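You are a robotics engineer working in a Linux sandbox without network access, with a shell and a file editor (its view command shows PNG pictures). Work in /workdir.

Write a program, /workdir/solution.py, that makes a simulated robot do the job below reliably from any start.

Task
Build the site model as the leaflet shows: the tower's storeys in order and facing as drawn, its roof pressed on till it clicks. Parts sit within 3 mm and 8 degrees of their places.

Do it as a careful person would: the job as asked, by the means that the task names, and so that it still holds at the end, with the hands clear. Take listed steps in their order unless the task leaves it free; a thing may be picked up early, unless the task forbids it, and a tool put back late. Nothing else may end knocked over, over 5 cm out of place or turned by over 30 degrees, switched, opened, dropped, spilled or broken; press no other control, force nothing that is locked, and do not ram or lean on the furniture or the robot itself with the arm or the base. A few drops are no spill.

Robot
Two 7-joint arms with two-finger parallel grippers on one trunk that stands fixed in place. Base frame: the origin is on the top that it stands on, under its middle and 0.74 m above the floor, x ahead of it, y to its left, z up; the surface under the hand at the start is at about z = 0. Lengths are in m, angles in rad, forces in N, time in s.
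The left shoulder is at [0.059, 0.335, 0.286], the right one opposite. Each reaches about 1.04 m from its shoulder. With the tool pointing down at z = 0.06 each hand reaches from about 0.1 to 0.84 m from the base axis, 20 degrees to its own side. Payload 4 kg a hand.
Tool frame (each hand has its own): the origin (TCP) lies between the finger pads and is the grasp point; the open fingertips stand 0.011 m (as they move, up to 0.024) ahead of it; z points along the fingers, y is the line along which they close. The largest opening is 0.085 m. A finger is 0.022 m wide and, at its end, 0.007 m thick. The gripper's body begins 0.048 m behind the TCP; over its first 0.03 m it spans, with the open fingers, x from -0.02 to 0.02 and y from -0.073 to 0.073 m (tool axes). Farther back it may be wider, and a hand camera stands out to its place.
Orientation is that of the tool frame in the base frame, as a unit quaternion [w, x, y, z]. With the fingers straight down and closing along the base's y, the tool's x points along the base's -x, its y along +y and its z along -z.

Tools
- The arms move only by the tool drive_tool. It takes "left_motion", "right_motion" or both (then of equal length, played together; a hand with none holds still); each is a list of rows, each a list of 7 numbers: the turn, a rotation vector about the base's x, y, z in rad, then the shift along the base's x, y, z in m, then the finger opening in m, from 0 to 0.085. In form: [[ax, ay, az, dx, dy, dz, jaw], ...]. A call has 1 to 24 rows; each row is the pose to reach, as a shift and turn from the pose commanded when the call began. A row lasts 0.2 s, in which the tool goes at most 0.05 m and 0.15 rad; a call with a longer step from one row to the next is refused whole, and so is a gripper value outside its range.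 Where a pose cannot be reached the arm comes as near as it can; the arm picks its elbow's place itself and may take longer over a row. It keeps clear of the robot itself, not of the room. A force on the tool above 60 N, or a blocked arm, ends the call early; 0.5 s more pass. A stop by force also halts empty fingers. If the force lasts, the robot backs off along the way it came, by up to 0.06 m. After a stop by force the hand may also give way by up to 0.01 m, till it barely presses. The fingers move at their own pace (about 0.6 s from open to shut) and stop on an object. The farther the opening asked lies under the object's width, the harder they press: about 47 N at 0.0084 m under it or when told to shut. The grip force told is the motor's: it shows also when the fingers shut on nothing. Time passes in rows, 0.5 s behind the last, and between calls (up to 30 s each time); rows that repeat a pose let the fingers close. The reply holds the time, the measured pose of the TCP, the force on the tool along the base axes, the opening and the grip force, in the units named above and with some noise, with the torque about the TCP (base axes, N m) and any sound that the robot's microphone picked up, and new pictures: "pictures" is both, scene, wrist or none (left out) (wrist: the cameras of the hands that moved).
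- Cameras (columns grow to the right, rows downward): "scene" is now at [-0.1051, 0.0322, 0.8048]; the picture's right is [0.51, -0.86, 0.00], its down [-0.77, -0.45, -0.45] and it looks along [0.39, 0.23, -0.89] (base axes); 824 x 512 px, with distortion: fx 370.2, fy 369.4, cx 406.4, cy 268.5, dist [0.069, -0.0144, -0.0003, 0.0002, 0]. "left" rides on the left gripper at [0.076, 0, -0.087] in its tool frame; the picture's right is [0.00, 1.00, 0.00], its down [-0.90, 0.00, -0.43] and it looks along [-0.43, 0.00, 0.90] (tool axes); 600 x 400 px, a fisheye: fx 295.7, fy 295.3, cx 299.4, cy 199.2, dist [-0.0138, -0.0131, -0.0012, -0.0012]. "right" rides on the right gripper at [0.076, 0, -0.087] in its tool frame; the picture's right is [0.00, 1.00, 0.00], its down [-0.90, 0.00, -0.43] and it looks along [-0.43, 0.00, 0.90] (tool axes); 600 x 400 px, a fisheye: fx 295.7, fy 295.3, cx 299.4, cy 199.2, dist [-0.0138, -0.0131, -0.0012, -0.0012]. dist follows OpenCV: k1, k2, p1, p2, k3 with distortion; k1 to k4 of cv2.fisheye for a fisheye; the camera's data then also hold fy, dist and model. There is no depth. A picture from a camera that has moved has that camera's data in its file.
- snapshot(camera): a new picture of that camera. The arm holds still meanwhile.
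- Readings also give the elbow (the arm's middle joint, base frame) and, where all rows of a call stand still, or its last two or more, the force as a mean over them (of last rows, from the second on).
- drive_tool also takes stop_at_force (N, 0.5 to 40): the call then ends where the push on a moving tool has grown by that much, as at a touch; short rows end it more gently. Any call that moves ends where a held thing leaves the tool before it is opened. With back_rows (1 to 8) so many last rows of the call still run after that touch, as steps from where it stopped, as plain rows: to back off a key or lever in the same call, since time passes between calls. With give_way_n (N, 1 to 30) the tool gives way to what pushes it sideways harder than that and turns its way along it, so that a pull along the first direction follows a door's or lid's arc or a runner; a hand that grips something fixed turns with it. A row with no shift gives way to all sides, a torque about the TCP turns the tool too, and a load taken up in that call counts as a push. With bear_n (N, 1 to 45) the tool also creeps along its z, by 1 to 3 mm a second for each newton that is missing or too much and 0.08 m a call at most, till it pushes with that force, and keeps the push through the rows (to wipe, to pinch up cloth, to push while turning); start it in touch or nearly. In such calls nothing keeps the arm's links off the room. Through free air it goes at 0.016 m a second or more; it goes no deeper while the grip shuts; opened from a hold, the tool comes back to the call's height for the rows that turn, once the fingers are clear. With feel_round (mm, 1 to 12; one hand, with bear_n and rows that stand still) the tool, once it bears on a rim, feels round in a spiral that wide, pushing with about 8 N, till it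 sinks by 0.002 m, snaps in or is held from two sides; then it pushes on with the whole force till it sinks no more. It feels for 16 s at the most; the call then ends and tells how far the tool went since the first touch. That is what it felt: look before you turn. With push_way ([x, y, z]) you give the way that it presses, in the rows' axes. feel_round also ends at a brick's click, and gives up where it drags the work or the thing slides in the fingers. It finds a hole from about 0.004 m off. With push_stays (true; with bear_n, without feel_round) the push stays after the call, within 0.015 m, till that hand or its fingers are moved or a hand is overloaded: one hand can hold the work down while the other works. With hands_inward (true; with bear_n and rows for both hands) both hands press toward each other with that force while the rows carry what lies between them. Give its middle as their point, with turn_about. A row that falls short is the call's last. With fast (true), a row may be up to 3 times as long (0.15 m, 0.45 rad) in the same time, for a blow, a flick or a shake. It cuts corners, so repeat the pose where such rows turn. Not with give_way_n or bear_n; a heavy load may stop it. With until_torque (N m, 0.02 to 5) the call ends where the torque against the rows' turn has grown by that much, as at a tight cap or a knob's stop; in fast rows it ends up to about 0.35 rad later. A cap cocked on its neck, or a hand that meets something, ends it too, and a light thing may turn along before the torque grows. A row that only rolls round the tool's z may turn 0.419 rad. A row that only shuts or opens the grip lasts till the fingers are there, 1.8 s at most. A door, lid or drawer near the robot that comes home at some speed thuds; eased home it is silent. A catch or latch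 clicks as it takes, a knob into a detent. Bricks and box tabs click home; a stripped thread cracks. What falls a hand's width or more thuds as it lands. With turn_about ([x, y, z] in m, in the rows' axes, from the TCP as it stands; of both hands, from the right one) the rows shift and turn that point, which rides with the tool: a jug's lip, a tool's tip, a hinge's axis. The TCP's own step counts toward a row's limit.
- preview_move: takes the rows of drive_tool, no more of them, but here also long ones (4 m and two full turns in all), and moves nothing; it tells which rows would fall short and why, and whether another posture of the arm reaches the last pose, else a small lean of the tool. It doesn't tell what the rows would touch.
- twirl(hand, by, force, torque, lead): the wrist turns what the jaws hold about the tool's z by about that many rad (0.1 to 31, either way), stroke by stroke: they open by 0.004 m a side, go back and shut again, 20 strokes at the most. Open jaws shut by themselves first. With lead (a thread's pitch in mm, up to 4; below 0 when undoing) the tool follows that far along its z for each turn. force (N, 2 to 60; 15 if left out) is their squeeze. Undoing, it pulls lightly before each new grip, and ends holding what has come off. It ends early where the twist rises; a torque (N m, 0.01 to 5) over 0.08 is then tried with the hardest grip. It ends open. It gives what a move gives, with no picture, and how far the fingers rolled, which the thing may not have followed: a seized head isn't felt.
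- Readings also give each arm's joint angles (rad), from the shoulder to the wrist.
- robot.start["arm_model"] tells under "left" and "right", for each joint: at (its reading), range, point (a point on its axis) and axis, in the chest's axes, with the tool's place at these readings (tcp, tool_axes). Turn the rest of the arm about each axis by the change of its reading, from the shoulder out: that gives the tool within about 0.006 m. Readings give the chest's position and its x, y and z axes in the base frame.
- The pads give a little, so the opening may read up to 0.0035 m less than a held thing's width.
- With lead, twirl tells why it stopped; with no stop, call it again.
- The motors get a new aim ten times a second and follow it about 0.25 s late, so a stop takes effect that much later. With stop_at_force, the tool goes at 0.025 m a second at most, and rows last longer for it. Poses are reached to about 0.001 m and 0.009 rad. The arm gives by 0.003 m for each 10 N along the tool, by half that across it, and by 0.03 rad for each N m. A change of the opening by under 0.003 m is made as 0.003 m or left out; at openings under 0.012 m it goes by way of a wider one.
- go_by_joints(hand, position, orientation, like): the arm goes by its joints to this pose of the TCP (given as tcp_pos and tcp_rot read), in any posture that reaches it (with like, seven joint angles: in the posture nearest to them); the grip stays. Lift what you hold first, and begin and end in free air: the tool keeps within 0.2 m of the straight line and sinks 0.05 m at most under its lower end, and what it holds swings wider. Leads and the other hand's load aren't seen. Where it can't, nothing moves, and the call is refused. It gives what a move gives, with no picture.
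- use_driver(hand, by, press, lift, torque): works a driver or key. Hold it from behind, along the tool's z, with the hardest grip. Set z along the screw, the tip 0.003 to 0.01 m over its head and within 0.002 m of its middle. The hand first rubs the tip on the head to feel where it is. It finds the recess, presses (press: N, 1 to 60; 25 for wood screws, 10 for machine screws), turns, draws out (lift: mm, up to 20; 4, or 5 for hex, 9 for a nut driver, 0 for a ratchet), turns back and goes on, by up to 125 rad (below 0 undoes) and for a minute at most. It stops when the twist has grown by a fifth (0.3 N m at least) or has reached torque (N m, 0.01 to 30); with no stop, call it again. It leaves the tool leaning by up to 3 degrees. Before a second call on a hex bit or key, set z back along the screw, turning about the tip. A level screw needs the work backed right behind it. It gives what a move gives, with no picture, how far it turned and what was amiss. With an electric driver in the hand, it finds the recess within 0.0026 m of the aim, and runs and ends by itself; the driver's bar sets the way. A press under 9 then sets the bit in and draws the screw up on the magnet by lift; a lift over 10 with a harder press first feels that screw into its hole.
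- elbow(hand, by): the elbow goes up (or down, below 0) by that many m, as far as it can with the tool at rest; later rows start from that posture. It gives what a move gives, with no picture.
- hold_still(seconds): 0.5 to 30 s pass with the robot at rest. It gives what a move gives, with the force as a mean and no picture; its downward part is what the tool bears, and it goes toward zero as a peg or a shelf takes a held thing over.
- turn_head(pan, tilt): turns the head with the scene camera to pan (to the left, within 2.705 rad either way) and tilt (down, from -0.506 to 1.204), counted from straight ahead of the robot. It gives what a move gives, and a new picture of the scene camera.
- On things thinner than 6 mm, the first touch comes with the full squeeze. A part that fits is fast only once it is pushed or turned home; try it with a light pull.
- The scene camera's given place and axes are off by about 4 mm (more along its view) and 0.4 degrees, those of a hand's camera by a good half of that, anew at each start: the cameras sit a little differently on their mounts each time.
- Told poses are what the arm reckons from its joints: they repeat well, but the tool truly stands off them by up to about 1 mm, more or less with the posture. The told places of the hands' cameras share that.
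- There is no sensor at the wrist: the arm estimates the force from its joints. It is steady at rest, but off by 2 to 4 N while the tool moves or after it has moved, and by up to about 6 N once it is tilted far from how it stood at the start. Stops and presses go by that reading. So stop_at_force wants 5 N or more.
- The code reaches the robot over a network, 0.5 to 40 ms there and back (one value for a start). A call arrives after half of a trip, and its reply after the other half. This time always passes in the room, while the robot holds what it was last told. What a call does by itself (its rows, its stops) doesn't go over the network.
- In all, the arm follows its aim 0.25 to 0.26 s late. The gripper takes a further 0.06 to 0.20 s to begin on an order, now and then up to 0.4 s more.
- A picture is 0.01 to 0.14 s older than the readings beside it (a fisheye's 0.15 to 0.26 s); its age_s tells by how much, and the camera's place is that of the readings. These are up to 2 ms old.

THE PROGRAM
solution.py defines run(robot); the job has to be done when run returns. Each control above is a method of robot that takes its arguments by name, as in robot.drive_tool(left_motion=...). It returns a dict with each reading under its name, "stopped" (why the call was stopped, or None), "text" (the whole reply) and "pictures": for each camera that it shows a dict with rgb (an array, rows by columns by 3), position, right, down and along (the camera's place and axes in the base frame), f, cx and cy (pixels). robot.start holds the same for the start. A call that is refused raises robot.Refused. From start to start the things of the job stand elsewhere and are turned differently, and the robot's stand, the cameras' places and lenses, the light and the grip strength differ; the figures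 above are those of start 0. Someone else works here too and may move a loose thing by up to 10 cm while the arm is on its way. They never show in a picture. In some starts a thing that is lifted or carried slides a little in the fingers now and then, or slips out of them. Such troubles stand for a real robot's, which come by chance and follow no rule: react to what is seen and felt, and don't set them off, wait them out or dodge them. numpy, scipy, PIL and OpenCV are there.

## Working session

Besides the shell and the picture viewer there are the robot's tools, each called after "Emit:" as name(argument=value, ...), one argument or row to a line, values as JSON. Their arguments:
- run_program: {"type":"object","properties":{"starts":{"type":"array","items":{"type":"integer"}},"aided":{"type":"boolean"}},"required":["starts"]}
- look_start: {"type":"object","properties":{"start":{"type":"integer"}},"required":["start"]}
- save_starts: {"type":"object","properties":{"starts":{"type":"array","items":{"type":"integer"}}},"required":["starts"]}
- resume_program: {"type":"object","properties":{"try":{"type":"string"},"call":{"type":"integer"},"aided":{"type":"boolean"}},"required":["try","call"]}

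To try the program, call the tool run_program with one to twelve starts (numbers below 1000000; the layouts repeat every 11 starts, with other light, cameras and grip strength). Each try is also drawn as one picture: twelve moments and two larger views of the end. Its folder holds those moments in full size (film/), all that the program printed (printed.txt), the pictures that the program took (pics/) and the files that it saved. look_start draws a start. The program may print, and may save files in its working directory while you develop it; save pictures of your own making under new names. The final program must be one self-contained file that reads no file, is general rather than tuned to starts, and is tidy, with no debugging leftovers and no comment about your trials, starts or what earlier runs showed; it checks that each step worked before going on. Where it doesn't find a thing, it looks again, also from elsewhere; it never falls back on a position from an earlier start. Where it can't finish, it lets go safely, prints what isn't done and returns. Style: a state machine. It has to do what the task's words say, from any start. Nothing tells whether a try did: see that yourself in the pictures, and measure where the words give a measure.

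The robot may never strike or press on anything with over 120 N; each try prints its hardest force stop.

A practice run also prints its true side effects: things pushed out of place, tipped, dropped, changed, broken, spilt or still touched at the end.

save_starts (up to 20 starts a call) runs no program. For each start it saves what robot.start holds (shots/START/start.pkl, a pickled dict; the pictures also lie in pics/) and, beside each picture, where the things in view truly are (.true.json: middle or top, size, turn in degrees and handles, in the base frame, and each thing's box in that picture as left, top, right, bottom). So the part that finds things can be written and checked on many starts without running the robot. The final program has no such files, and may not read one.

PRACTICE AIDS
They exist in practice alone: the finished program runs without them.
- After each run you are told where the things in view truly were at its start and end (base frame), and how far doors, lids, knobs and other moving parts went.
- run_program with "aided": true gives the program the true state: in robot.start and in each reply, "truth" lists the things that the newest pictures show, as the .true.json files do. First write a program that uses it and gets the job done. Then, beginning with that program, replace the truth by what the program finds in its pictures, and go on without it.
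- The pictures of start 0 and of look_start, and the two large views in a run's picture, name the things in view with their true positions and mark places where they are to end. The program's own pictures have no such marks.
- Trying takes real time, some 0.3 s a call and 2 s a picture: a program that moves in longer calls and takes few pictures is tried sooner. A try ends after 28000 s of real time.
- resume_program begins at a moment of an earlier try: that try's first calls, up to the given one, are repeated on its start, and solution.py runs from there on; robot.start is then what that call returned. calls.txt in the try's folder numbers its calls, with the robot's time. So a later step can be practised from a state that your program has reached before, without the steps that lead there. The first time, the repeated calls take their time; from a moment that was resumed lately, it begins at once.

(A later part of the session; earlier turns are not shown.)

Emit:
run_program(
  starts=[400,401,402,403,404,405,406,407,408,409,410],
  aided=true,
)

```text
start 400: the program ran to its end; ended at 460 s after 264 calls; force stops 0; side effects: none; picture: runs/045_start400/film.png
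truly, at the start (base frame, m): orange storey block middle [0.422, -0.05, 0.019], turned -33.0 degrees; white storey block middle [0.04, -0.117, 0.011], turned -36.0 degrees; teal storey block middle [0.251, -0.006, 0.019], turned 107.0 degrees; white storey block middle [0.44, -0.128, 0.019], turned 2.0 degrees; blue storey block middle [0.463, 0.041, 0.017], turned 126.0 degrees; market hall middle [0.46, -0.269, 0.025], turned 139.0 degrees; planetarium dome middle [0.369, -0.495, 0.029], turned -19.0 degrees; foot bridge middle [0.452, -0.406, 0.016], turned 1.0 degrees; model tree middle [0.118, -0.444, 0.024], turned -146.0 degrees; model tree middle [0.153, -0.24, 0.024], turned -130.0 degrees; model tree middle [0.251, -0.471, 0.032], turned 13.0 degrees; tower roof middle [0.412, 0.14, 0.022], turned 178.0 degrees; control board leaflet middle [0.622, 0.025, 0.133], turned -90.0 degrees; site model leaflet middle [0.622, -0.425, 0.133], turned -90.0 degrees; site plate middle [0.286, -0.2, 0.077], turned -90.0 degrees; model kit board middle [0.323, -0.2, 0.009], turned -90.0 degrees
truly, at the end (base frame, m): orange storey block middle [0.422, -0.05, 0.019], turned -33.0 degrees; white storey block middle [0.04, -0.117, 0.011], turned -36.0 degrees; teal storey block middle [0.251, -0.006, 0.019], turned 107.0 degrees; white storey block middle [0.44, -0.128, 0.019], turned 2.0 degrees; blue storey block middle [0.463, 0.041, 0.017], turned 125.0 degrees; market hall middle [0.332, -0.266, 0.048], turned -90.0 degrees; planetarium dome middle [0.243, -0.285, 0.05], turned -30.0 degrees; foot bridge middle [0.241, -0.204, 0.048], turned -90.0 degrees; model tree middle [0.229, -0.142, 0.053], turned -95.0 degrees; model tree middle [0.28, -0.24, 0.053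], turned 57.0 degrees; tower roof middle [0.412, 0.14, 0.022], turned 178.0 degrees
Not done: tree, orange storey, white storey, teal storey, white storey, blue storey, roof

start 401: the program ran to its end; ended at 697 s after 403 calls; force stops 0; side effects: none; picture: runs/045_start401/film.png
truly, at the start (base frame, m): orange storey block middle [0.457, 0.38, 0.018], turned 124.0 degrees; white storey block middle [0.125, 0.468, 0.011], turned -71.0 degrees; teal storey block middle [0.264, 0.583, 0.019], turned -154.0 degrees; white storey block middle [0.342, 0.473, 0.019], turned -136.0 degrees; blue storey block middle [0.434, 0.538, 0.019], turned 44.0 degrees; market hall middle [0.417, 0.181, 0.027], turned -100.0 degrees; planetarium dome middle [0.254, -0.046, 0.026], turned -96.0 degrees; foot bridge middle [0.431, 0.085, 0.017], turned 126.0 degrees; model tree middle [0.233, 0.035, 0.032], turned 153.0 degrees; model tree middle [0.125, 0.259, 0.024], turned 124.0 degrees; model tree middle [0.166, 0.201, 0.024], turned -96.0 degrees; tower roof middle [0.38, 0.637, 0.024], turned 115.0 degrees; control board leaflet middle [0.622, 0.525, 0.133], turned -90.0 degrees; site model leaflet middle [0.585, 0.081, 0.133], turned -90.0 degrees; site plate middle [0.286, 0.3, 0.077], turned -90.0 degrees; model kit board middle [0.323, 0.3, 0.009], turned -90.0 degrees
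truly, at the end (base frame, m): orange storey block middle [0.308, 0.357, 0.04], turned 90.0 degrees; white storey block middle [0.308, 0.346, 0.106], turned -90.0 degrees; teal storey block middle [0.308, 0.368, 0.084], turned 90.0 degrees; white storey block middle [0.308, 0.346, 0.062], turned -90.0 degrees; blue storey block middle [0.308, 0.368, 0.128], turned 90.0 degrees; market hall middle [0.332, 0.234, 0.048], turned -90.0 degrees; planetarium dome middle [0.243, 0.216, 0.05], turned -180.0 degrees; foot bridge middle [0.241, 0.296, 0.048], turned 90.0 degrees; model tree middle [0.23, 0.4, 0.053], turned 45.0 degrees; model tree middle [0.28, 0.26, 0.053], turned -151.0 degrees; model tree middle [0.23, 0.359, 0.053], turned 29.0 degrees; tower roof middle [0.308, 0.357, 0.157], turned -90.0 degrees
The model is built.

start 402: the program ran to its end; ended at 550 s after 320 calls; force stops 0; side effects: none; picture: runs/045_start402/film.png
truly, at the start (base frame, m): orange storey block middle [0.411, 0.321, 0.019], turned 178.0 degrees; white storey block middle [0.095, 0.485, 0.011], turned 22.0 degrees; teal storey block middle [0.11, 0.414, 0.011], turned 4.0 degrees; white storey block middle [0.41, 0.469, 0.019], turned -163.0 degrees; blue storey block middle [0.317, 0.642, 0.017], turned 68.0 degrees; market hall middle [0.434, 0.25, 0.027], turned 172.0 degrees; planetarium dome middle [0.457, -0.009, 0.027], turned -17.0 degrees; foot bridge middle [0.43, 0.153, 0.017], turned 56.0 degrees; model tree middle [0.163, 0.359, 0.024], turned 122.0 degrees; model tree middle [0.142, 0.254, 0.024], turned -74.0 degrees; model tree middle [0.188, 0.065, 0.024], turned 13.0 degrees; tower roof middle [0.42, 0.562, 0.025], turned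 -152.0 degrees; control board leaflet middle [0.622, 0.525, 0.133], turned -90.0 degrees; site model leaflet middle [0.622, 0.075, 0.133], turned -90.0 degrees; site plate middle [0.286, 0.3, 0.077], turned -90.0 degrees; model kit board middle [0.323, 0.3, 0.009], turned -90.0 degrees
truly, at the end (base frame, m): orange storey block middle [0.308, 0.357, 0.04], turned -90.0 degrees; white storey block middle [0.308, 0.346, 0.106], turned -90.0 degrees; teal storey block middle [0.308, 0.368, 0.084], turned 90.0 degrees; white storey block middle [0.308, 0.346, 0.062], turned -90.0 degrees; blue storey block middle [0.308, 0.368, 0.128], turned 90.0 degrees; market hall middle [0.332, 0.234, 0.048], turned 90.0 degrees; planetarium dome middle [0.243, 0.216, 0.05], turned 91.0 degrees; foot bridge middle [0.241, 0.296, 0.048], turned 90.0 degrees; model tree middle [0.23, 0.358, 0.053], turned 77.0 degrees; model tree middle [0.28, 0.26, 0.053], turned -39.0 degrees; model tree middle [0.23, 0.4, 0.053], turned 148.0 degrees; tower roof middle [0.308, 0.357, 0.157], turned 90.0 degrees
The model is built.

start 403: the program ran to its end; ended at 785 s after 334 calls; force stops 0; side effects: none; picture: runs/045_start403/film.png
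truly, at the start (base frame, m): orange storey block middle [0.441, 0.32, 0.019], turned 178.0 degrees; white storey block middle [0.19, 0.561, 0.018], turned -122.0 degrees; teal storey block middle [0.216, 0.454, 0.019], turned 2.0 degrees; white storey block middle [0.299, 0.481, 0.019], turned -90.0 degrees; blue storey block middle [0.436, 0.569, 0.019], turned 111.0 degrees; market hall middle [0.455, 0.15, 0.025], turned -116.0 degrees; planetarium dome middle [0.426, 0.054, 0.029], turned -146.0 degrees; foot bridge middle [0.423, 0.239, 0.017], turned -111.0 degrees; model tree middle [0.124, 0.269, 0.024], turned -84.0 degrees; model tree middle [0.122, 0.155, 0.024], turned -6.0 degrees; model tree middle [0.038, 0.204, 0.024], turned -57.0 degrees; tower roof middle [0.363, 0.625, 0.025], turned 25.0 degrees; control board leaflet middle [0.622, 0.525, 0.133], turned -90.0 degrees; site model leaflet middle [0.617, 0.083, 0.133], turned -89.0 degrees; drop off tray middle [0.508, 0.92, 0.03], turned -90.0 degrees; model kit board middle [0.323, 0.3, 0.009], turned -90.0 degrees
truly, at the end (base frame, m): orange storey block middle [0.441, 0.32, 0.019], turned 178.0 degrees; white storey block middle [0.19, 0.561, 0.018], turned -122.0 degrees; teal storey block middle [0.216, 0.454, 0.019], turned 2.0 degrees; white storey block middle [0.299, 0.481, 0.019], turned -90.0 degrees; blue storey block middle [0.436, 0.569, 0.019], turned 111.0 degrees; market hall middle [0.332, 0.234, 0.048], turned -90.0 degrees; planetarium dome middle [0.243, 0.216, 0.05], turned 90.0 degrees; foot bridge middle [0.241, 0.296, 0.048], turned -90.0 degrees; model tree middle [0.23, 0.358, 0.053], turned -127.0 degrees; model tree middle [0.177, 0.413, 0.017], turned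 -128.0 degrees; model tree middle [0.23, 0.4, 0.053], turned -87.0 degrees; tower roof middle [0.363, 0.625, 0.025], turned 25.0 degrees
Not done: tree, orange storey, white storey, teal storey, white storey, blue storey, roof

start 404: the program ran to its end; ended at 738 s after 386 calls; force stops 0; side effects: none; picture: runs/045_start404/film.png
truly, at the start (base frame, m): orange storey block middle [0.43, -0.103, 0.019], turned -92.0 degrees; white storey block middle [0.044, -0.187, 0.011], turned 14.0 degrees; teal storey block middle [0.238, -0.057, 0.019], turned -88.0 degrees; white storey block middle [0.466, -0.175, 0.016], turned -13.0 degrees; blue storey block middle [0.323, -0.049, 0.019], turned 71.0 degrees; market hall middle [0.478, -0.372, 0.019], turned 88.0 degrees; planetarium dome middle [0.354, -0.622, 0.029], turned -109.0 degrees; foot bridge middle [0.414, -0.46, 0.017], turned -156.0 degrees; model tree middle [0.14, -0.312, 0.024], turned -12.0 degrees; model tree middle [0.201, -0.493, 0.032], turned 177.0 degrees; model tree middle [0.277, -0.575, 0.032], turned 73.0 degrees; tower roof middle [0.406, 0.01, 0.025], turned 107.0 degrees; site model leaflet middle [0.618, -0.557, 0.133], turned -89.0 degrees; control board leaflet middle [0.622, -0.075, 0.133], turned -90.0 degrees; collect tray middle [0.508, -0.92, 0.03], turned -90.0 degrees
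truly, at the end (base frame, m): orange storey block middle [0.308, -0.244, 0.04], turned -90.0 degrees; white storey block middle [0.309, -0.254, 0.106], turned -90.0 degrees; teal storey block middle [0.308, -0.233, 0.084], turned 90.0 degrees; white storey block middle [0.308, -0.255, 0.062], turned -90.0 degrees; blue storey block middle [0.308, -0.232, 0.128], turned 90.0 degrees; market hall middle [0.332, -0.367, 0.048], turned 90.0 degrees; planetarium dome middle [0.243, -0.385, 0.05], turned -150.0 degrees; foot bridge middle [0.241, -0.305, 0.048], turned 90.0 degrees; model tree middle [0.23, -0.242, 0.053], turned -144.0 degrees; model tree middle [0.281, -0.34, 0.053], turned -138.0 degrees; model tree middle [0.231, -0.201, 0.053], turned 63.0 degrees; tower roof middle [0.308, -0.243, 0.157], turned 90.0 degrees
The model is built.

start 405: the program ran to its end; ended at 500 s after 289 calls; force stops 0; side effects: none; picture: runs/045_start405/film.png
truly, at the start (base frame, m): orange storey block middle [0.388, -0.082, 0.019], turned -73.0 degrees; white storey block middle [0.118, -0.213, 0.011], turned -83.0 degrees; teal storey block middle [0.227, -0.119, 0.019], turned -90.0 degrees; white storey block middle [0.466, -0.207, 0.016], turned -69.0 degrees; blue storey block middle [0.302, -0.039, 0.019], turned 173.0 degrees; market hall middle [0.359, -0.512, 0.027], turned 155.0 degrees; planetarium dome middle [0.285, -0.601, 0.029], turned -47.0 degrees; foot bridge middle [0.447, -0.405, 0.017], turned 98.0 degrees; model tree middle [0.117, -0.394, 0.024], turned -21.0 degrees; model tree middle [0.15, -0.323, 0.024], turned 111.0 degrees; model tree middle [0.269, -0.52, 0.032], turned 107.0 degrees; tower roof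 middle [0.401, 0.006, 0.025], turned 100.0 degrees; control board leaflet middle [0.622, -0.075, 0.133], turned -90.0 degrees; site model leaflet middle [0.615, -0.547, 0.133], turned -89.0 degrees; site plate middle [0.286, -0.3, 0.077], turned -90.0 degrees; model kit board middle [0.323, -0.3, 0.009], turned -90.0 degrees
truly, at the end (base frame, m): orange storey block middle [0.308, -0.243, 0.04], turned 90.0 degrees; white storey block middle [0.308, -0.255, 0.106], turned -90.0 degrees; teal storey block middle [0.308, -0.232, 0.084], turned 90.0 degrees; white storey block middle [0.308, -0.255, 0.062], turned -90.0 degrees; blue storey block middle [0.308, -0.233, 0.128], turned 90.0 degrees; market hall middle [0.332, -0.366, 0.048], turned -90.0 degrees; planetarium dome middle [0.243, -0.385, 0.05], turned -90.0 degrees; foot bridge middle [0.241, -0.305, 0.048], turned 90.0 degrees; model tree middle [0.23, -0.201, 0.053], turned 112.0 degrees; model tree middle [0.281, -0.341, 0.053], turned -124.0 degrees; model tree middle [0.23, -0.243, 0.053], turned 152.0 degrees; tower roof middle [0.308, -0.243, 0.157], turned 90.0 degrees
The model is built.

start 406: the program ran to its end; ended at 738 s after 328 calls; force stops 0; side effects: none; picture: runs/045_start406/film.png
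truly, at the start (base frame, m): orange storey block middle [0.371, -0.177, 0.019], turned -149.0 degrees; white storey block middle [0.089, -0.189, 0.011], turned 123.0 degrees; teal storey block middle [0.036, -0.115, 0.011], turned -179.0 degrees; white storey block middle [0.384, -0.28, 0.019], turned -65.0 degrees; blue storey block middle [0.222, -0.036, 0.019], turned 27.0 degrees; market hall middle [0.262, -0.548, 0.027], turned 124.0 degrees; planetarium dome middle [0.235, -0.693, 0.026], turned 17.0 degrees; foot bridge middle [0.406, -0.544, 0.015], turned -9.0 degrees; model tree middle [0.107, -0.262, 0.024], turned 100.0 degrees; model tree middle [0.196, -0.552, 0.032], turned -135.0 degrees; model tree middle [0.212, -0.624, 0.032], turned 170.0 degrees; tower roof middle [0.317, -0.028, 0.025], turned -123.0 degrees; site model leaflet middle [0.556, -0.581, 0.133], turned -90.0 degrees; control board leaflet middle [0.572, -0.125, 0.133], turned -90.0 degrees; model kit board middle [0.273, -0.35, 0.009], turned -90.0 degrees; site plate middle [0.236, -0.35, 0.077], turned -90.0 degrees
truly, at the end (base frame, m): orange storey block middle [0.371, -0.177, 0.019], turned -149.0 degrees; white storey block middle [0.287, -0.11, 0.019], turned 90.0 degrees; teal storey block middle [0.036, -0.115, 0.011], turned -179.0 degrees; white storey block middle [0.384, -0.28, 0.019], turned -65.0 degrees; blue storey block middle [0.222, -0.036, 0.019], turned 27.0 degrees; market hall middle [0.282, -0.416, 0.048], turned 90.0 degrees; planetarium dome middle [0.193, -0.435, 0.05], turned -60.0 degrees; foot bridge middle [0.191, -0.354, 0.048], turned -90.0 degrees; model tree middle [0.231, -0.391, 0.053], turned 89.0 degrees; model tree middle [0.014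, -0.282, 0.012], turned 90.0 degrees; model tree middle [0.181, -0.292, 0.053], turned -124.0 degrees; tower roof middle [0.317, -0.028, 0.025], turned -123.0 degrees; site plate middle [0.236, -0.35, 0.077], turned -90.0 degrees; model kit board middle [0.273, -0.35, 0.009], turned -90.0 degrees; drop off tray middle [0.458, 0.27, 0.03], turned -90.0 degrees
Not done: tree, orange storey, white storey, teal storey, white storey, blue storey, roof

start 407: the program ran to its end; ended at 915 s after 499 calls; force stops 0; side effects: none; picture: runs/045_start407/film.png
truly, at the start (base frame, m): orange storey block middle [0.454, 0.495, 0.018], turned -25.0 degrees; white storey block middle [0.038, 0.484, 0.011], turned 36.0 degrees; teal storey block middle [0.14, 0.466, 0.011], turned -33.0 degrees; white storey block middle [0.292, 0.484, 0.019], turned 8.0 degrees; blue storey block middle [0.358, 0.645, 0.017], turned -61.0 degrees; market hall middle [0.419, 0.177, 0.027], turned 14.0 degrees; planetarium dome middle [0.181, -0.014, 0.026], turned -174.0 degrees; foot bridge middle [0.414, 0.329, 0.017], turned -85.0 degrees; model tree middle [0.218, 0.095, 0.032], turned -82.0 degrees; model tree middle [0.111, 0.169, 0.024], turned 159.0 degrees; model tree middle [0.158, 0.088, 0.024], turned 121.0 degrees; tower roof middle [0.229, 0.621, 0.025], turned 172.0 degrees; control board leaflet middle [0.622, 0.525, 0.133], turned -90.0 degrees; site model leaflet middle [0.602, 0.044, 0.133], turned -88.0 degrees; site plate middle [0.286, 0.3, 0.077], turned -90.0 degrees; model kit board middle [0.323, 0.3, 0.009], turned -90.0 degrees
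truly, at the end (base frame, m): orange storey block middle [0.308, 0.357, 0.04], turned 90.0 degrees; white storey block middle [0.308, 0.346, 0.106], turned -91.0 degrees; teal storey block middle [0.308, 0.368, 0.084], turned 90.0 degrees; white storey block middle [0.308, 0.346, 0.062], turned -90.0 degrees; blue storey block middle [0.308, 0.368, 0.128], turned 90.0 degrees; market hall middle [0.332, 0.234, 0.048], turned -90.0 degrees; planetarium dome middle [0.243, 0.215, 0.05], turned 150.0 degrees; foot bridge middle [0.241, 0.296, 0.048], turned -90.0 degrees; model tree middle [0.23, 0.4, 0.053], turned -27.0 degrees; model tree middle [0.231, 0.358, 0.053], turned -83.0 degrees; model tree middle [0.282, 0.26, 0.053], turned 157.0 degrees; tower roof middle [0.308, 0.357, 0.157], turned 90.0 degrees
The model is built.

start 408: the program ran to its end; ended at 485 s after 285 calls; force stops 0; side effects: none; picture: runs/045_start408/film.png
truly, at the start (base frame, m): orange storey block middle [0.446, 0.342, 0.019], turned 109.0 degrees; white storey block middle [0.191, 0.508, 0.018], turned -79.0 degrees; teal storey block middle [0.07, 0.437, 0.011], turned -29.0 degrees; white storey block middle [0.369, 0.511, 0.019], turned 45.0 degrees; blue storey block middle [0.273, 0.623, 0.019], turned 136.0 degrees; market hall middle [0.471, 0.235, 0.023], turned -12.0 degrees; planetarium dome middle [0.42, -0.044, 0.026], turned -154.0 degrees; foot bridge middle [0.457, 0.11, 0.015], turned -37.0 degrees; model tree middle [0.236, 0.034, 0.032], turned -139.0 degrees; model tree middle [0.115, 0.259, 0.024], turned 105.0 degrees; model tree middle [0.153, 0.178, 0.024], turned 4.0 degrees; tower roof middle [0.436, 0.639, 0.023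], turned 133.0 degrees; control board leaflet middle [0.622, 0.525, 0.133], turned -90.0 degrees; site model leaflet middle [0.622, 0.075, 0.133], turned -90.0 degrees; model kit board middle [0.323, 0.3, 0.009], turned -90.0 degrees; site plate middle [0.286, 0.3, 0.077], turned -90.0 degrees
truly, at the end (base frame, m): orange storey block middle [0.308, 0.357, 0.04], turned 90.0 degrees; white storey block middle [0.308, 0.346, 0.062], turned -90.0 degrees; teal storey block middle [0.308, 0.368, 0.084], turned 91.0 degrees; white storey block middle [0.308, 0.346, 0.106], turned -90.0 degrees; blue storey block middle [0.308, 0.369, 0.128], turned 90.0 degrees; market hall middle [0.332, 0.234, 0.048], turned 90.0 degrees; planetarium dome middle [0.243, 0.216, 0.05], turned 91.0 degrees; foot bridge middle [0.241, 0.296, 0.048], turned 90.0 degrees; model tree middle [0.23, 0.4, 0.053], turned 104.0 degrees; model tree middle [0.23, 0.357, 0.053], turned 66.0 degrees; model tree middle [0.282, 0.26, 0.053], turned 24.0 degrees; tower roof middle [0.308, 0.357, 0.157], turned 90.0 degrees
The model is built.

start 409: the program ran to its end; ended at 718 s after 394 calls; force stops 0; side effects: none; picture: runs/045_start409/film.png
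truly, at the start (base frame, m): orange storey block middle [0.329, -0.168, 0.019], turned -90.0 degrees; white storey block middle [0.23, -0.145, 0.019], turned -47.0 degrees; teal storey block middle [0.01, -0.168, 0.011], turned 127.0 degrees; white storey block middle [0.406, -0.159, 0.017], turned 71.0 degrees; blue storey block middle [0.374, -0.035, 0.019], turned -90.0 degrees; market hall middle [0.376, -0.316, 0.027], turned 3.0 degrees; planetarium dome middle [0.356, -0.636, 0.029], turned -162.0 degrees; foot bridge middle [0.387, -0.392, 0.017], turned 28.0 degrees; model tree middle [0.062, -0.494, 0.024], turned 102.0 degrees; model tree middle [0.17, -0.589, 0.032], turned 141.0 degrees; model tree middle [-0.02, -0.429, 0.024], turned 134.0 degrees; tower roof middle [0.183, -0.002, 0.021], turned -94.0 degrees; control board leaflet middle [0.572, -0.125, 0.133], turned -90.0 degrees; site model leaflet middle [0.559, -0.599, 0.133], turned -86.0 degrees; site plate middle [0.236, -0.35, 0.077], turned -90.0 degrees; model kit board middle [0.273, -0.35, 0.009], turned -90.0 degrees
truly, at the end (base frame, m): orange storey block middle [0.258, -0.293, 0.04], turned -90.0 degrees; white storey block middle [0.258, -0.305, 0.106], turned -90.0 degrees; teal storey block middle [0.258, -0.283, 0.084], turned 90.0 degrees; white storey block middle [0.258, -0.304, 0.062], turned -90.0 degrees; blue storey block middle [0.258, -0.283, 0.128], turned 90.0 degrees; market hall middle [0.282, -0.417, 0.048], turned -90.0 degrees; planetarium dome middle [0.193, -0.435, 0.05], turned 120.0 degrees; foot bridge middle [0.191, -0.355, 0.048], turned -90.0 degrees; model tree middle [0.18, -0.293, 0.053], turned -118.0 degrees; model tree middle [0.179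, -0.251, 0.053], turned -21.0 degrees; model tree middle [0.231, -0.39, 0.053], turned -119.0 degrees; tower roof middle [0.258, -0.293, 0.157], turned 90.0 degrees; drop off tray middle [0.458, 0.27, 0.03], turned -90.0 degrees
The model is built.

start 410: the program ran to its end; ended at 743 s after 401 calls; force stops 0; side effects: none; picture: runs/045_start410/film.png
truly, at the start (base frame, m): orange storey block middle [0.466, -0.235, 0.016], turned 94.0 degrees; white storey block middle [0.247, -0.12, 0.019], turned 61.0 degrees; teal storey block middle [0.073, -0.155, 0.011], turned 89.0 degrees; white storey block middle [0.477, -0.317, 0.011], turned 78.0 degrees; blue storey block middle [0.202, 0.038, 0.017], turned 79.0 degrees; market hall middle [0.459, -0.421, 0.025], turned -139.0 degrees; planetarium dome middle [0.182, -0.639, 0.025], turned -158.0 degrees; foot bridge middle [0.349, -0.497, 0.017], turned -74.0 degrees; model tree middle [0.074, -0.407, 0.024], turned 118.0 degrees; model tree middle [0.118, -0.218, 0.024], turned 131.0 degrees; model tree middle [0.248, -0.474, 0.032], turned 157.0 degrees; tower roof middle [0.421, -0.018, 0.025], turned -120.0 degrees; control board leaflet middle [0.622, -0.075, 0.133], turned -90.0 degrees; site model leaflet middle [0.624, -0.519, 0.133], turned -90.0 degrees; collect tray middle [0.508, -0.92, 0.03], turned -90.0 degrees; model kit board middle [0.323, -0.3, 0.009], turned -90.0 degrees
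truly, at the end (base frame, m): orange storey block middle [0.308, -0.243, 0.04], turned -90.0 degrees; white storey block middle [0.308, -0.254, 0.062], turned -90.0 degrees; teal storey block middle [0.308, -0.233, 0.084], turned 90.0 degrees; white storey block middle [0.308, -0.254, 0.106], turned -90.0 degrees; blue storey block middle [0.308, -0.233, 0.128], turned 90.0 degrees; market hall middle [0.332, -0.366, 0.048], turned 90.0 degrees; planetarium dome middle [0.242, -0.386, 0.05], turned 150.0 degrees; foot bridge middle [0.241, -0.305, 0.048], turned 90.0 degrees; model tree middle [0.23, -0.243, 0.053], turned -74.0 degrees; model tree middle [0.281, -0.34, 0.053], turned 166.0 degrees; model tree middle [0.231, -0.2, 0.053], turned -106.0 degrees; tower roof middle [0.308, -0.243, 0.157], turned 90.0 degrees
The model is built.
```

```bash
cd /workdir; ls runs | tail -30; cat /tmp/f.py; python3 /tmp/f.py 2>&1 | tail -40
```

```text
042_start304
042_start305
042_start306
042_start307
042_start308
042_start309
042_start310
043_start51001
043_start51002
043_start51003
043_start51004
043_start51005
043_start51006
043_start51007
043_start51008
043_start51009
043_start51010
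043_start51011
044_start51008
045_start400
045_start401
045_start402
045_start403
045_start404
045_start405
045_start406
045_start407
045_start408
045_start409
045_start410
import glob,re,collections
st=collections.defaultdict(list)
for f in sorted(glob.glob('runs/0[2-4]*/debug.txt')):
    if int(f[5:8])<26: continue
    cur=None
    for l in open(f):
        m=re.search(r'>>> (\w+) (\w+) .* tilt (-?\d+) (\w+)',l)
        if m:
            cur=dict(c=m[1],tilt=int(m[3]),direct=m[4]=='direct',f=f[5:-10],ev=[]); st[m[1]].append(cur)
        if cur is None: continue
        if ' press ' in l or 'put_aside' in l: cur=None; continue
        m=re.search(r'feel (\d+): (\w+) \[(.*?)\]',l)
        if m: cur['ev'].append((int(m[1]),m[2][0],round(float(m[3].split()[2]),1)))
        if 'since the first touch' in l: cur['ev'].append('ROUND '+re.search(r'\[(.*?)\]',l)[1]+(' sank' if 'it sank' in l else ' '+l[-90:].strip()))
        if 'SLID' in l: cur['ev'].append('slid')
        if 'in place' in l: cur['ev'].append('OK' if 'True' in l else 'NO'); cur=None
ent=dict(green=8.8,yellow=6,purple=6,pink=6.8,orange=117.3,white=None,teal=73.3,blue=29.3,red=7.3)
import numpy as np
for c,v in st.items():
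    v=[x for x in v if x['direct'] and any(isinstance(e,tuple) for e in x['ev'])]
    bl=[x for x in v if sum(isinstance(e,tuple) and e[0]==6 for e in x['ev'])>1]
    last=np.array([[e for e in x['ev'] if isinstance(e,tuple)][-1][2] for x in v if x not in bl])
    print(c,len(v),'blocked',len(bl),'end height mean %.2f sd %.2f min %.1f max %.1f'%(last.mean(),last.std(),last.min(),last.max()))
    for x in bl: print('    ',x['f'],x['tilt'],x['ev'])
     029_start159 22 [(6, 'T', 8.1), (8, 'T', 8.1), (6, 'T', 0.6), 'OK']
     031_start169 22 [(6, 'T', 9.3), (8, 'T', 9.3), (6, 'T', 9.6), (8, 'T', 9.7), 'ROUND 0.0035, -0.001, -0.0092 sank', (8, 'F', 0.5), 'OK']
     031_start169 29 [(6, 'T', 9.2), (8, 'T', 9.0), (6, 'T', 9.8), (8, 'T', 9.7), 'ROUND 0.0014, 0.0028, -0.0091 sank', (8, 'F', 0.6), 'OK']
     033_start176 37 [(6, 'T', 9.8), (8, 'T', 9.8), (6, 'T', 9.9), (8, 'T', 9.9), 'ROUND -0.0008, 0.0016, -0.0005 ~ the right tool went since the first touch: [-0.0008, 0.0016, -0.0005]', 'slid', (6, 'T', 8.7), (8, 'T', 9.0), 'ROUND -0.0015, -0.0038, -0.009 sank', (8, 'F', -0.3), 'OK']
     033_start177 22 [(6, 'T', 9.3), (8, 'T', 8.6), (6, 'T', 10.1), (8, 'T', 10.1), 'ROUND 0.003, -0.001, -0.0091 sank', (8, 'F', 1.2), 'OK']
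     033_start179 45 [(6, 'T', 8.3), (8, 'T', 8.3), (6, 'T', -0.6), 'OK']
     034_start188 45 [(6, 'T', 8.7), (8, 'T', 8.7), (6, 'T', 0.1), 'OK']
     034_start189 60 [(6, 'T', 8.9), (8, 'T', 8.9), (6, 'T', 8.6), (8, 'T', 8.6), 'ROUND -0.0001, -0.0015, -0.0092 sank', (8, 'F', -0.2), 'OK']
     034_start190 22 [(6, 'T', 8.4), (8, 'T', 8.4), (6, 'F', -1.2), 'OK']
     034_start190 29 [(6, 'T', 9.3), (8, 'T', 9.2), (6, 'T', 8.7), (8, 'T', 0.3), 'OK']
     034_start191 37 [(6, 'T', 9.4), (8, 'T', 9.4), (6, 'T', 9.3), (8, 'T', 9.3), 'ROUND 0.0034, 0.003, -0.0095 sank', (8, 'F', 0.1), 'OK']
     034_start192 15 [(6, 'T', 9.9), (8, 'T', 9.9), (6, 'T', 9.1), (8, 'T', 8.9), 'ROUND -0.0002, -0.0029, -0.0089 sank', (8, 'F', 0.2), 'OK']
     034_start195 45 [(6, 'T', 9.0), (8, 'T', 8.5), (6, 'T', 8.8), (8, 'T', 8.3), 'ROUND -0.0009, 0.0, 0.0 ~ the left tool went since the first touch: [-0.0009, 0.0, 0.0]', (8, 'F', -0.1), 'OK']
     037_start199 37 [(6, 'T', 9.0), (8, 'T', 8.9), (6, 'T', 9.4), (8, 'T', 9.3), 'ROUND 0.0021, -0.003, -0.0092 sank', (8, 'F', 0.2), 'OK']
     037_start201 60 [(6, 'T', 7.8), (8, 'T', 7.7), 'slid', (6, 'T', 8.3), (8, 'T', 8.3), 'ROUND -0.0005, -0.0005, -0.0003 ~ the right tool went since the first touch: [-0.0005, -0.0005, -0.0003]', (6, 'T', 8.3), (8, 'T', 8.3), 'ROUND -0.0022, -0.0023, -0.0093 sank', (8, 'F', -0.6), 'OK']
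     037_start205 45 [(6, 'T', 8.9), (8, 'T', 8.2), (6, 'T', 8.3), (8, 'T', 8.4), 'ROUND 0.0027, 0.0001, -0.0091 sank', (8, 'F', -0.8), 'OK']
     037_start207 22 [(6, 'T', 9.4), (8, 'T', 9.4), (6, 'T', -0.2), 'OK']
     037_start207 60 [(6, 'T', 8.4), (8, 'T', 8.4), (6, 'T', -0.2), 'NO']
     037_start208 60 [(6, 'T', 8.8), (8, 'T', 8.9), (6, 'T', 8.6), (8, 'T', 8.5), 'ROUND 0.0026, 0.0019, -0.0091 sank', (8, 'F', -0.3), 'OK']
     044_start51008 15 [(6, 'T', 10.4), (8, 'T', 10.7), (6, 'T', 10.0), (8, 'T', 9.9), 'ROUND -0.0011, -0.0025, -0.0089 sank', (8, 'F', 1.2), 'OK']
     045_start401 37 [(6, 'T', 9.0), (8, 'T', 9.0), (6, 'T', 9.3), (8, 'T', 9.2), (6, 'T', 9.4), (8, 'T', 9.3), (6, 'T', 9.3), (8, 'T', 9.3), (6, 'T', 9.3), (8, 'T', 9.5), (6, 'T', 0.4), 'OK']
     045_start401 37 [(6, 'T', 8.5), (8, 'T', 8.4), (6, 'T', 7.9), (8, 'T', 8.0), (6, 'F', -1.1), 'OK']
     045_start404 29 [(6, 'T', 7.4), (8, 'T', 7.4), (6, 'T', 8.5), (8, 'T', 8.5), (6, 'T', 8.3), (8, 'T', 7.8), (6, 'T', 8.5), (8, 'T', 8.2), (6, 'T', -0.2), 'OK']
     045_start405 22 [(6, 'T', 8.2), (8, 'T', 8.5), (6, 'T', 8.8), (8, 'T', 8.8), (6, 'T', -0.3), 'OK']
     045_start407 22 [(6, 'T', 8.7), (8, 'T', 8.7), (6, 'T', 8.6), (8, 'T', 8.6), (6, 'T', 0.1), 'OK']
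     045_start407 37 [(6, 'T', 9.0), (8, 'T', 9.0), (6, 'T', 0.3), 'OK']
     045_start407 45 [(6, 'T', 9.0), (8, 'T', 9.0), (6, 'T', 8.8), (8, 'T', 8.8), (6, 'T', -0.1), 'OK']
     045_start408 22 [(6, 'T', 8.8), (8, 'T', 8.8), (6, 'T', 8.9), (8, 'T', 8.9), (6, 'T', 0.1), 'OK']
     045_start409 29 [(6, 'T', 8.6), (8, 'T', 8.6), (6, 'T', 8.8), (8, 'T', 8.8), (6, 'T', -0.0), 'OK']
     045_start410 59 [(6, 'T', 8.5), (8, 'T', 8.4), (6, 'T', 8.5), (8, 'T', 8.5), (6, 'T', -0.6), 'OK']
orange 49 blocked 1 end height mean 0.53 sd 0.55 min -0.8 max 1.8
     027_start155 22 [(6, 'T', 114.4), (8, 'T', 113.7), (6, 'T', 113.8), (8, 'F', 106.8), (8, 'T', 0.0), 'OK']
white 98 blocked 2 end height mean 0.53 sd 0.66 min -1.3 max 4.0
     031_start173 29 [(6, 'T', 93.1), (8, 'T', 93.1), (6, 'T', 93.4), (8, 'F', 82.9), (8, 'T', 0.3), 'OK']
     033_start179 15 [(6, 'T', 93.1), (8, 'T', 93.0), (6, 'T', 93.9), (8, 'T', 93.4), (8, 'F', 13.5), (8, 'T', 1.1), 'OK']
teal 49 blocked 1 end height mean 0.65 sd 0.80 min -0.8 max 5.1
     035_start187 45 [(6, 'T', 70.6), (8, 'T', 70.5), (6, 'T', 72.5), (8, 'T', 72.5), 'ROUND -0.0003, -0.0021, -0.0727 sank', (8, 'F', -0.2), 'OK']
blue 49 blocked 0 end height mean 0.48 sd 0.51 min -0.5 max 1.4
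red 49 blocked 1 end height mean 1.60 sd 0.52 min 0.8 max 3.4
     027_start155 0 [(6, 'T', 5.5), (8, 'T', 5.7), (6, 'T', 1.1), 'OK']
```

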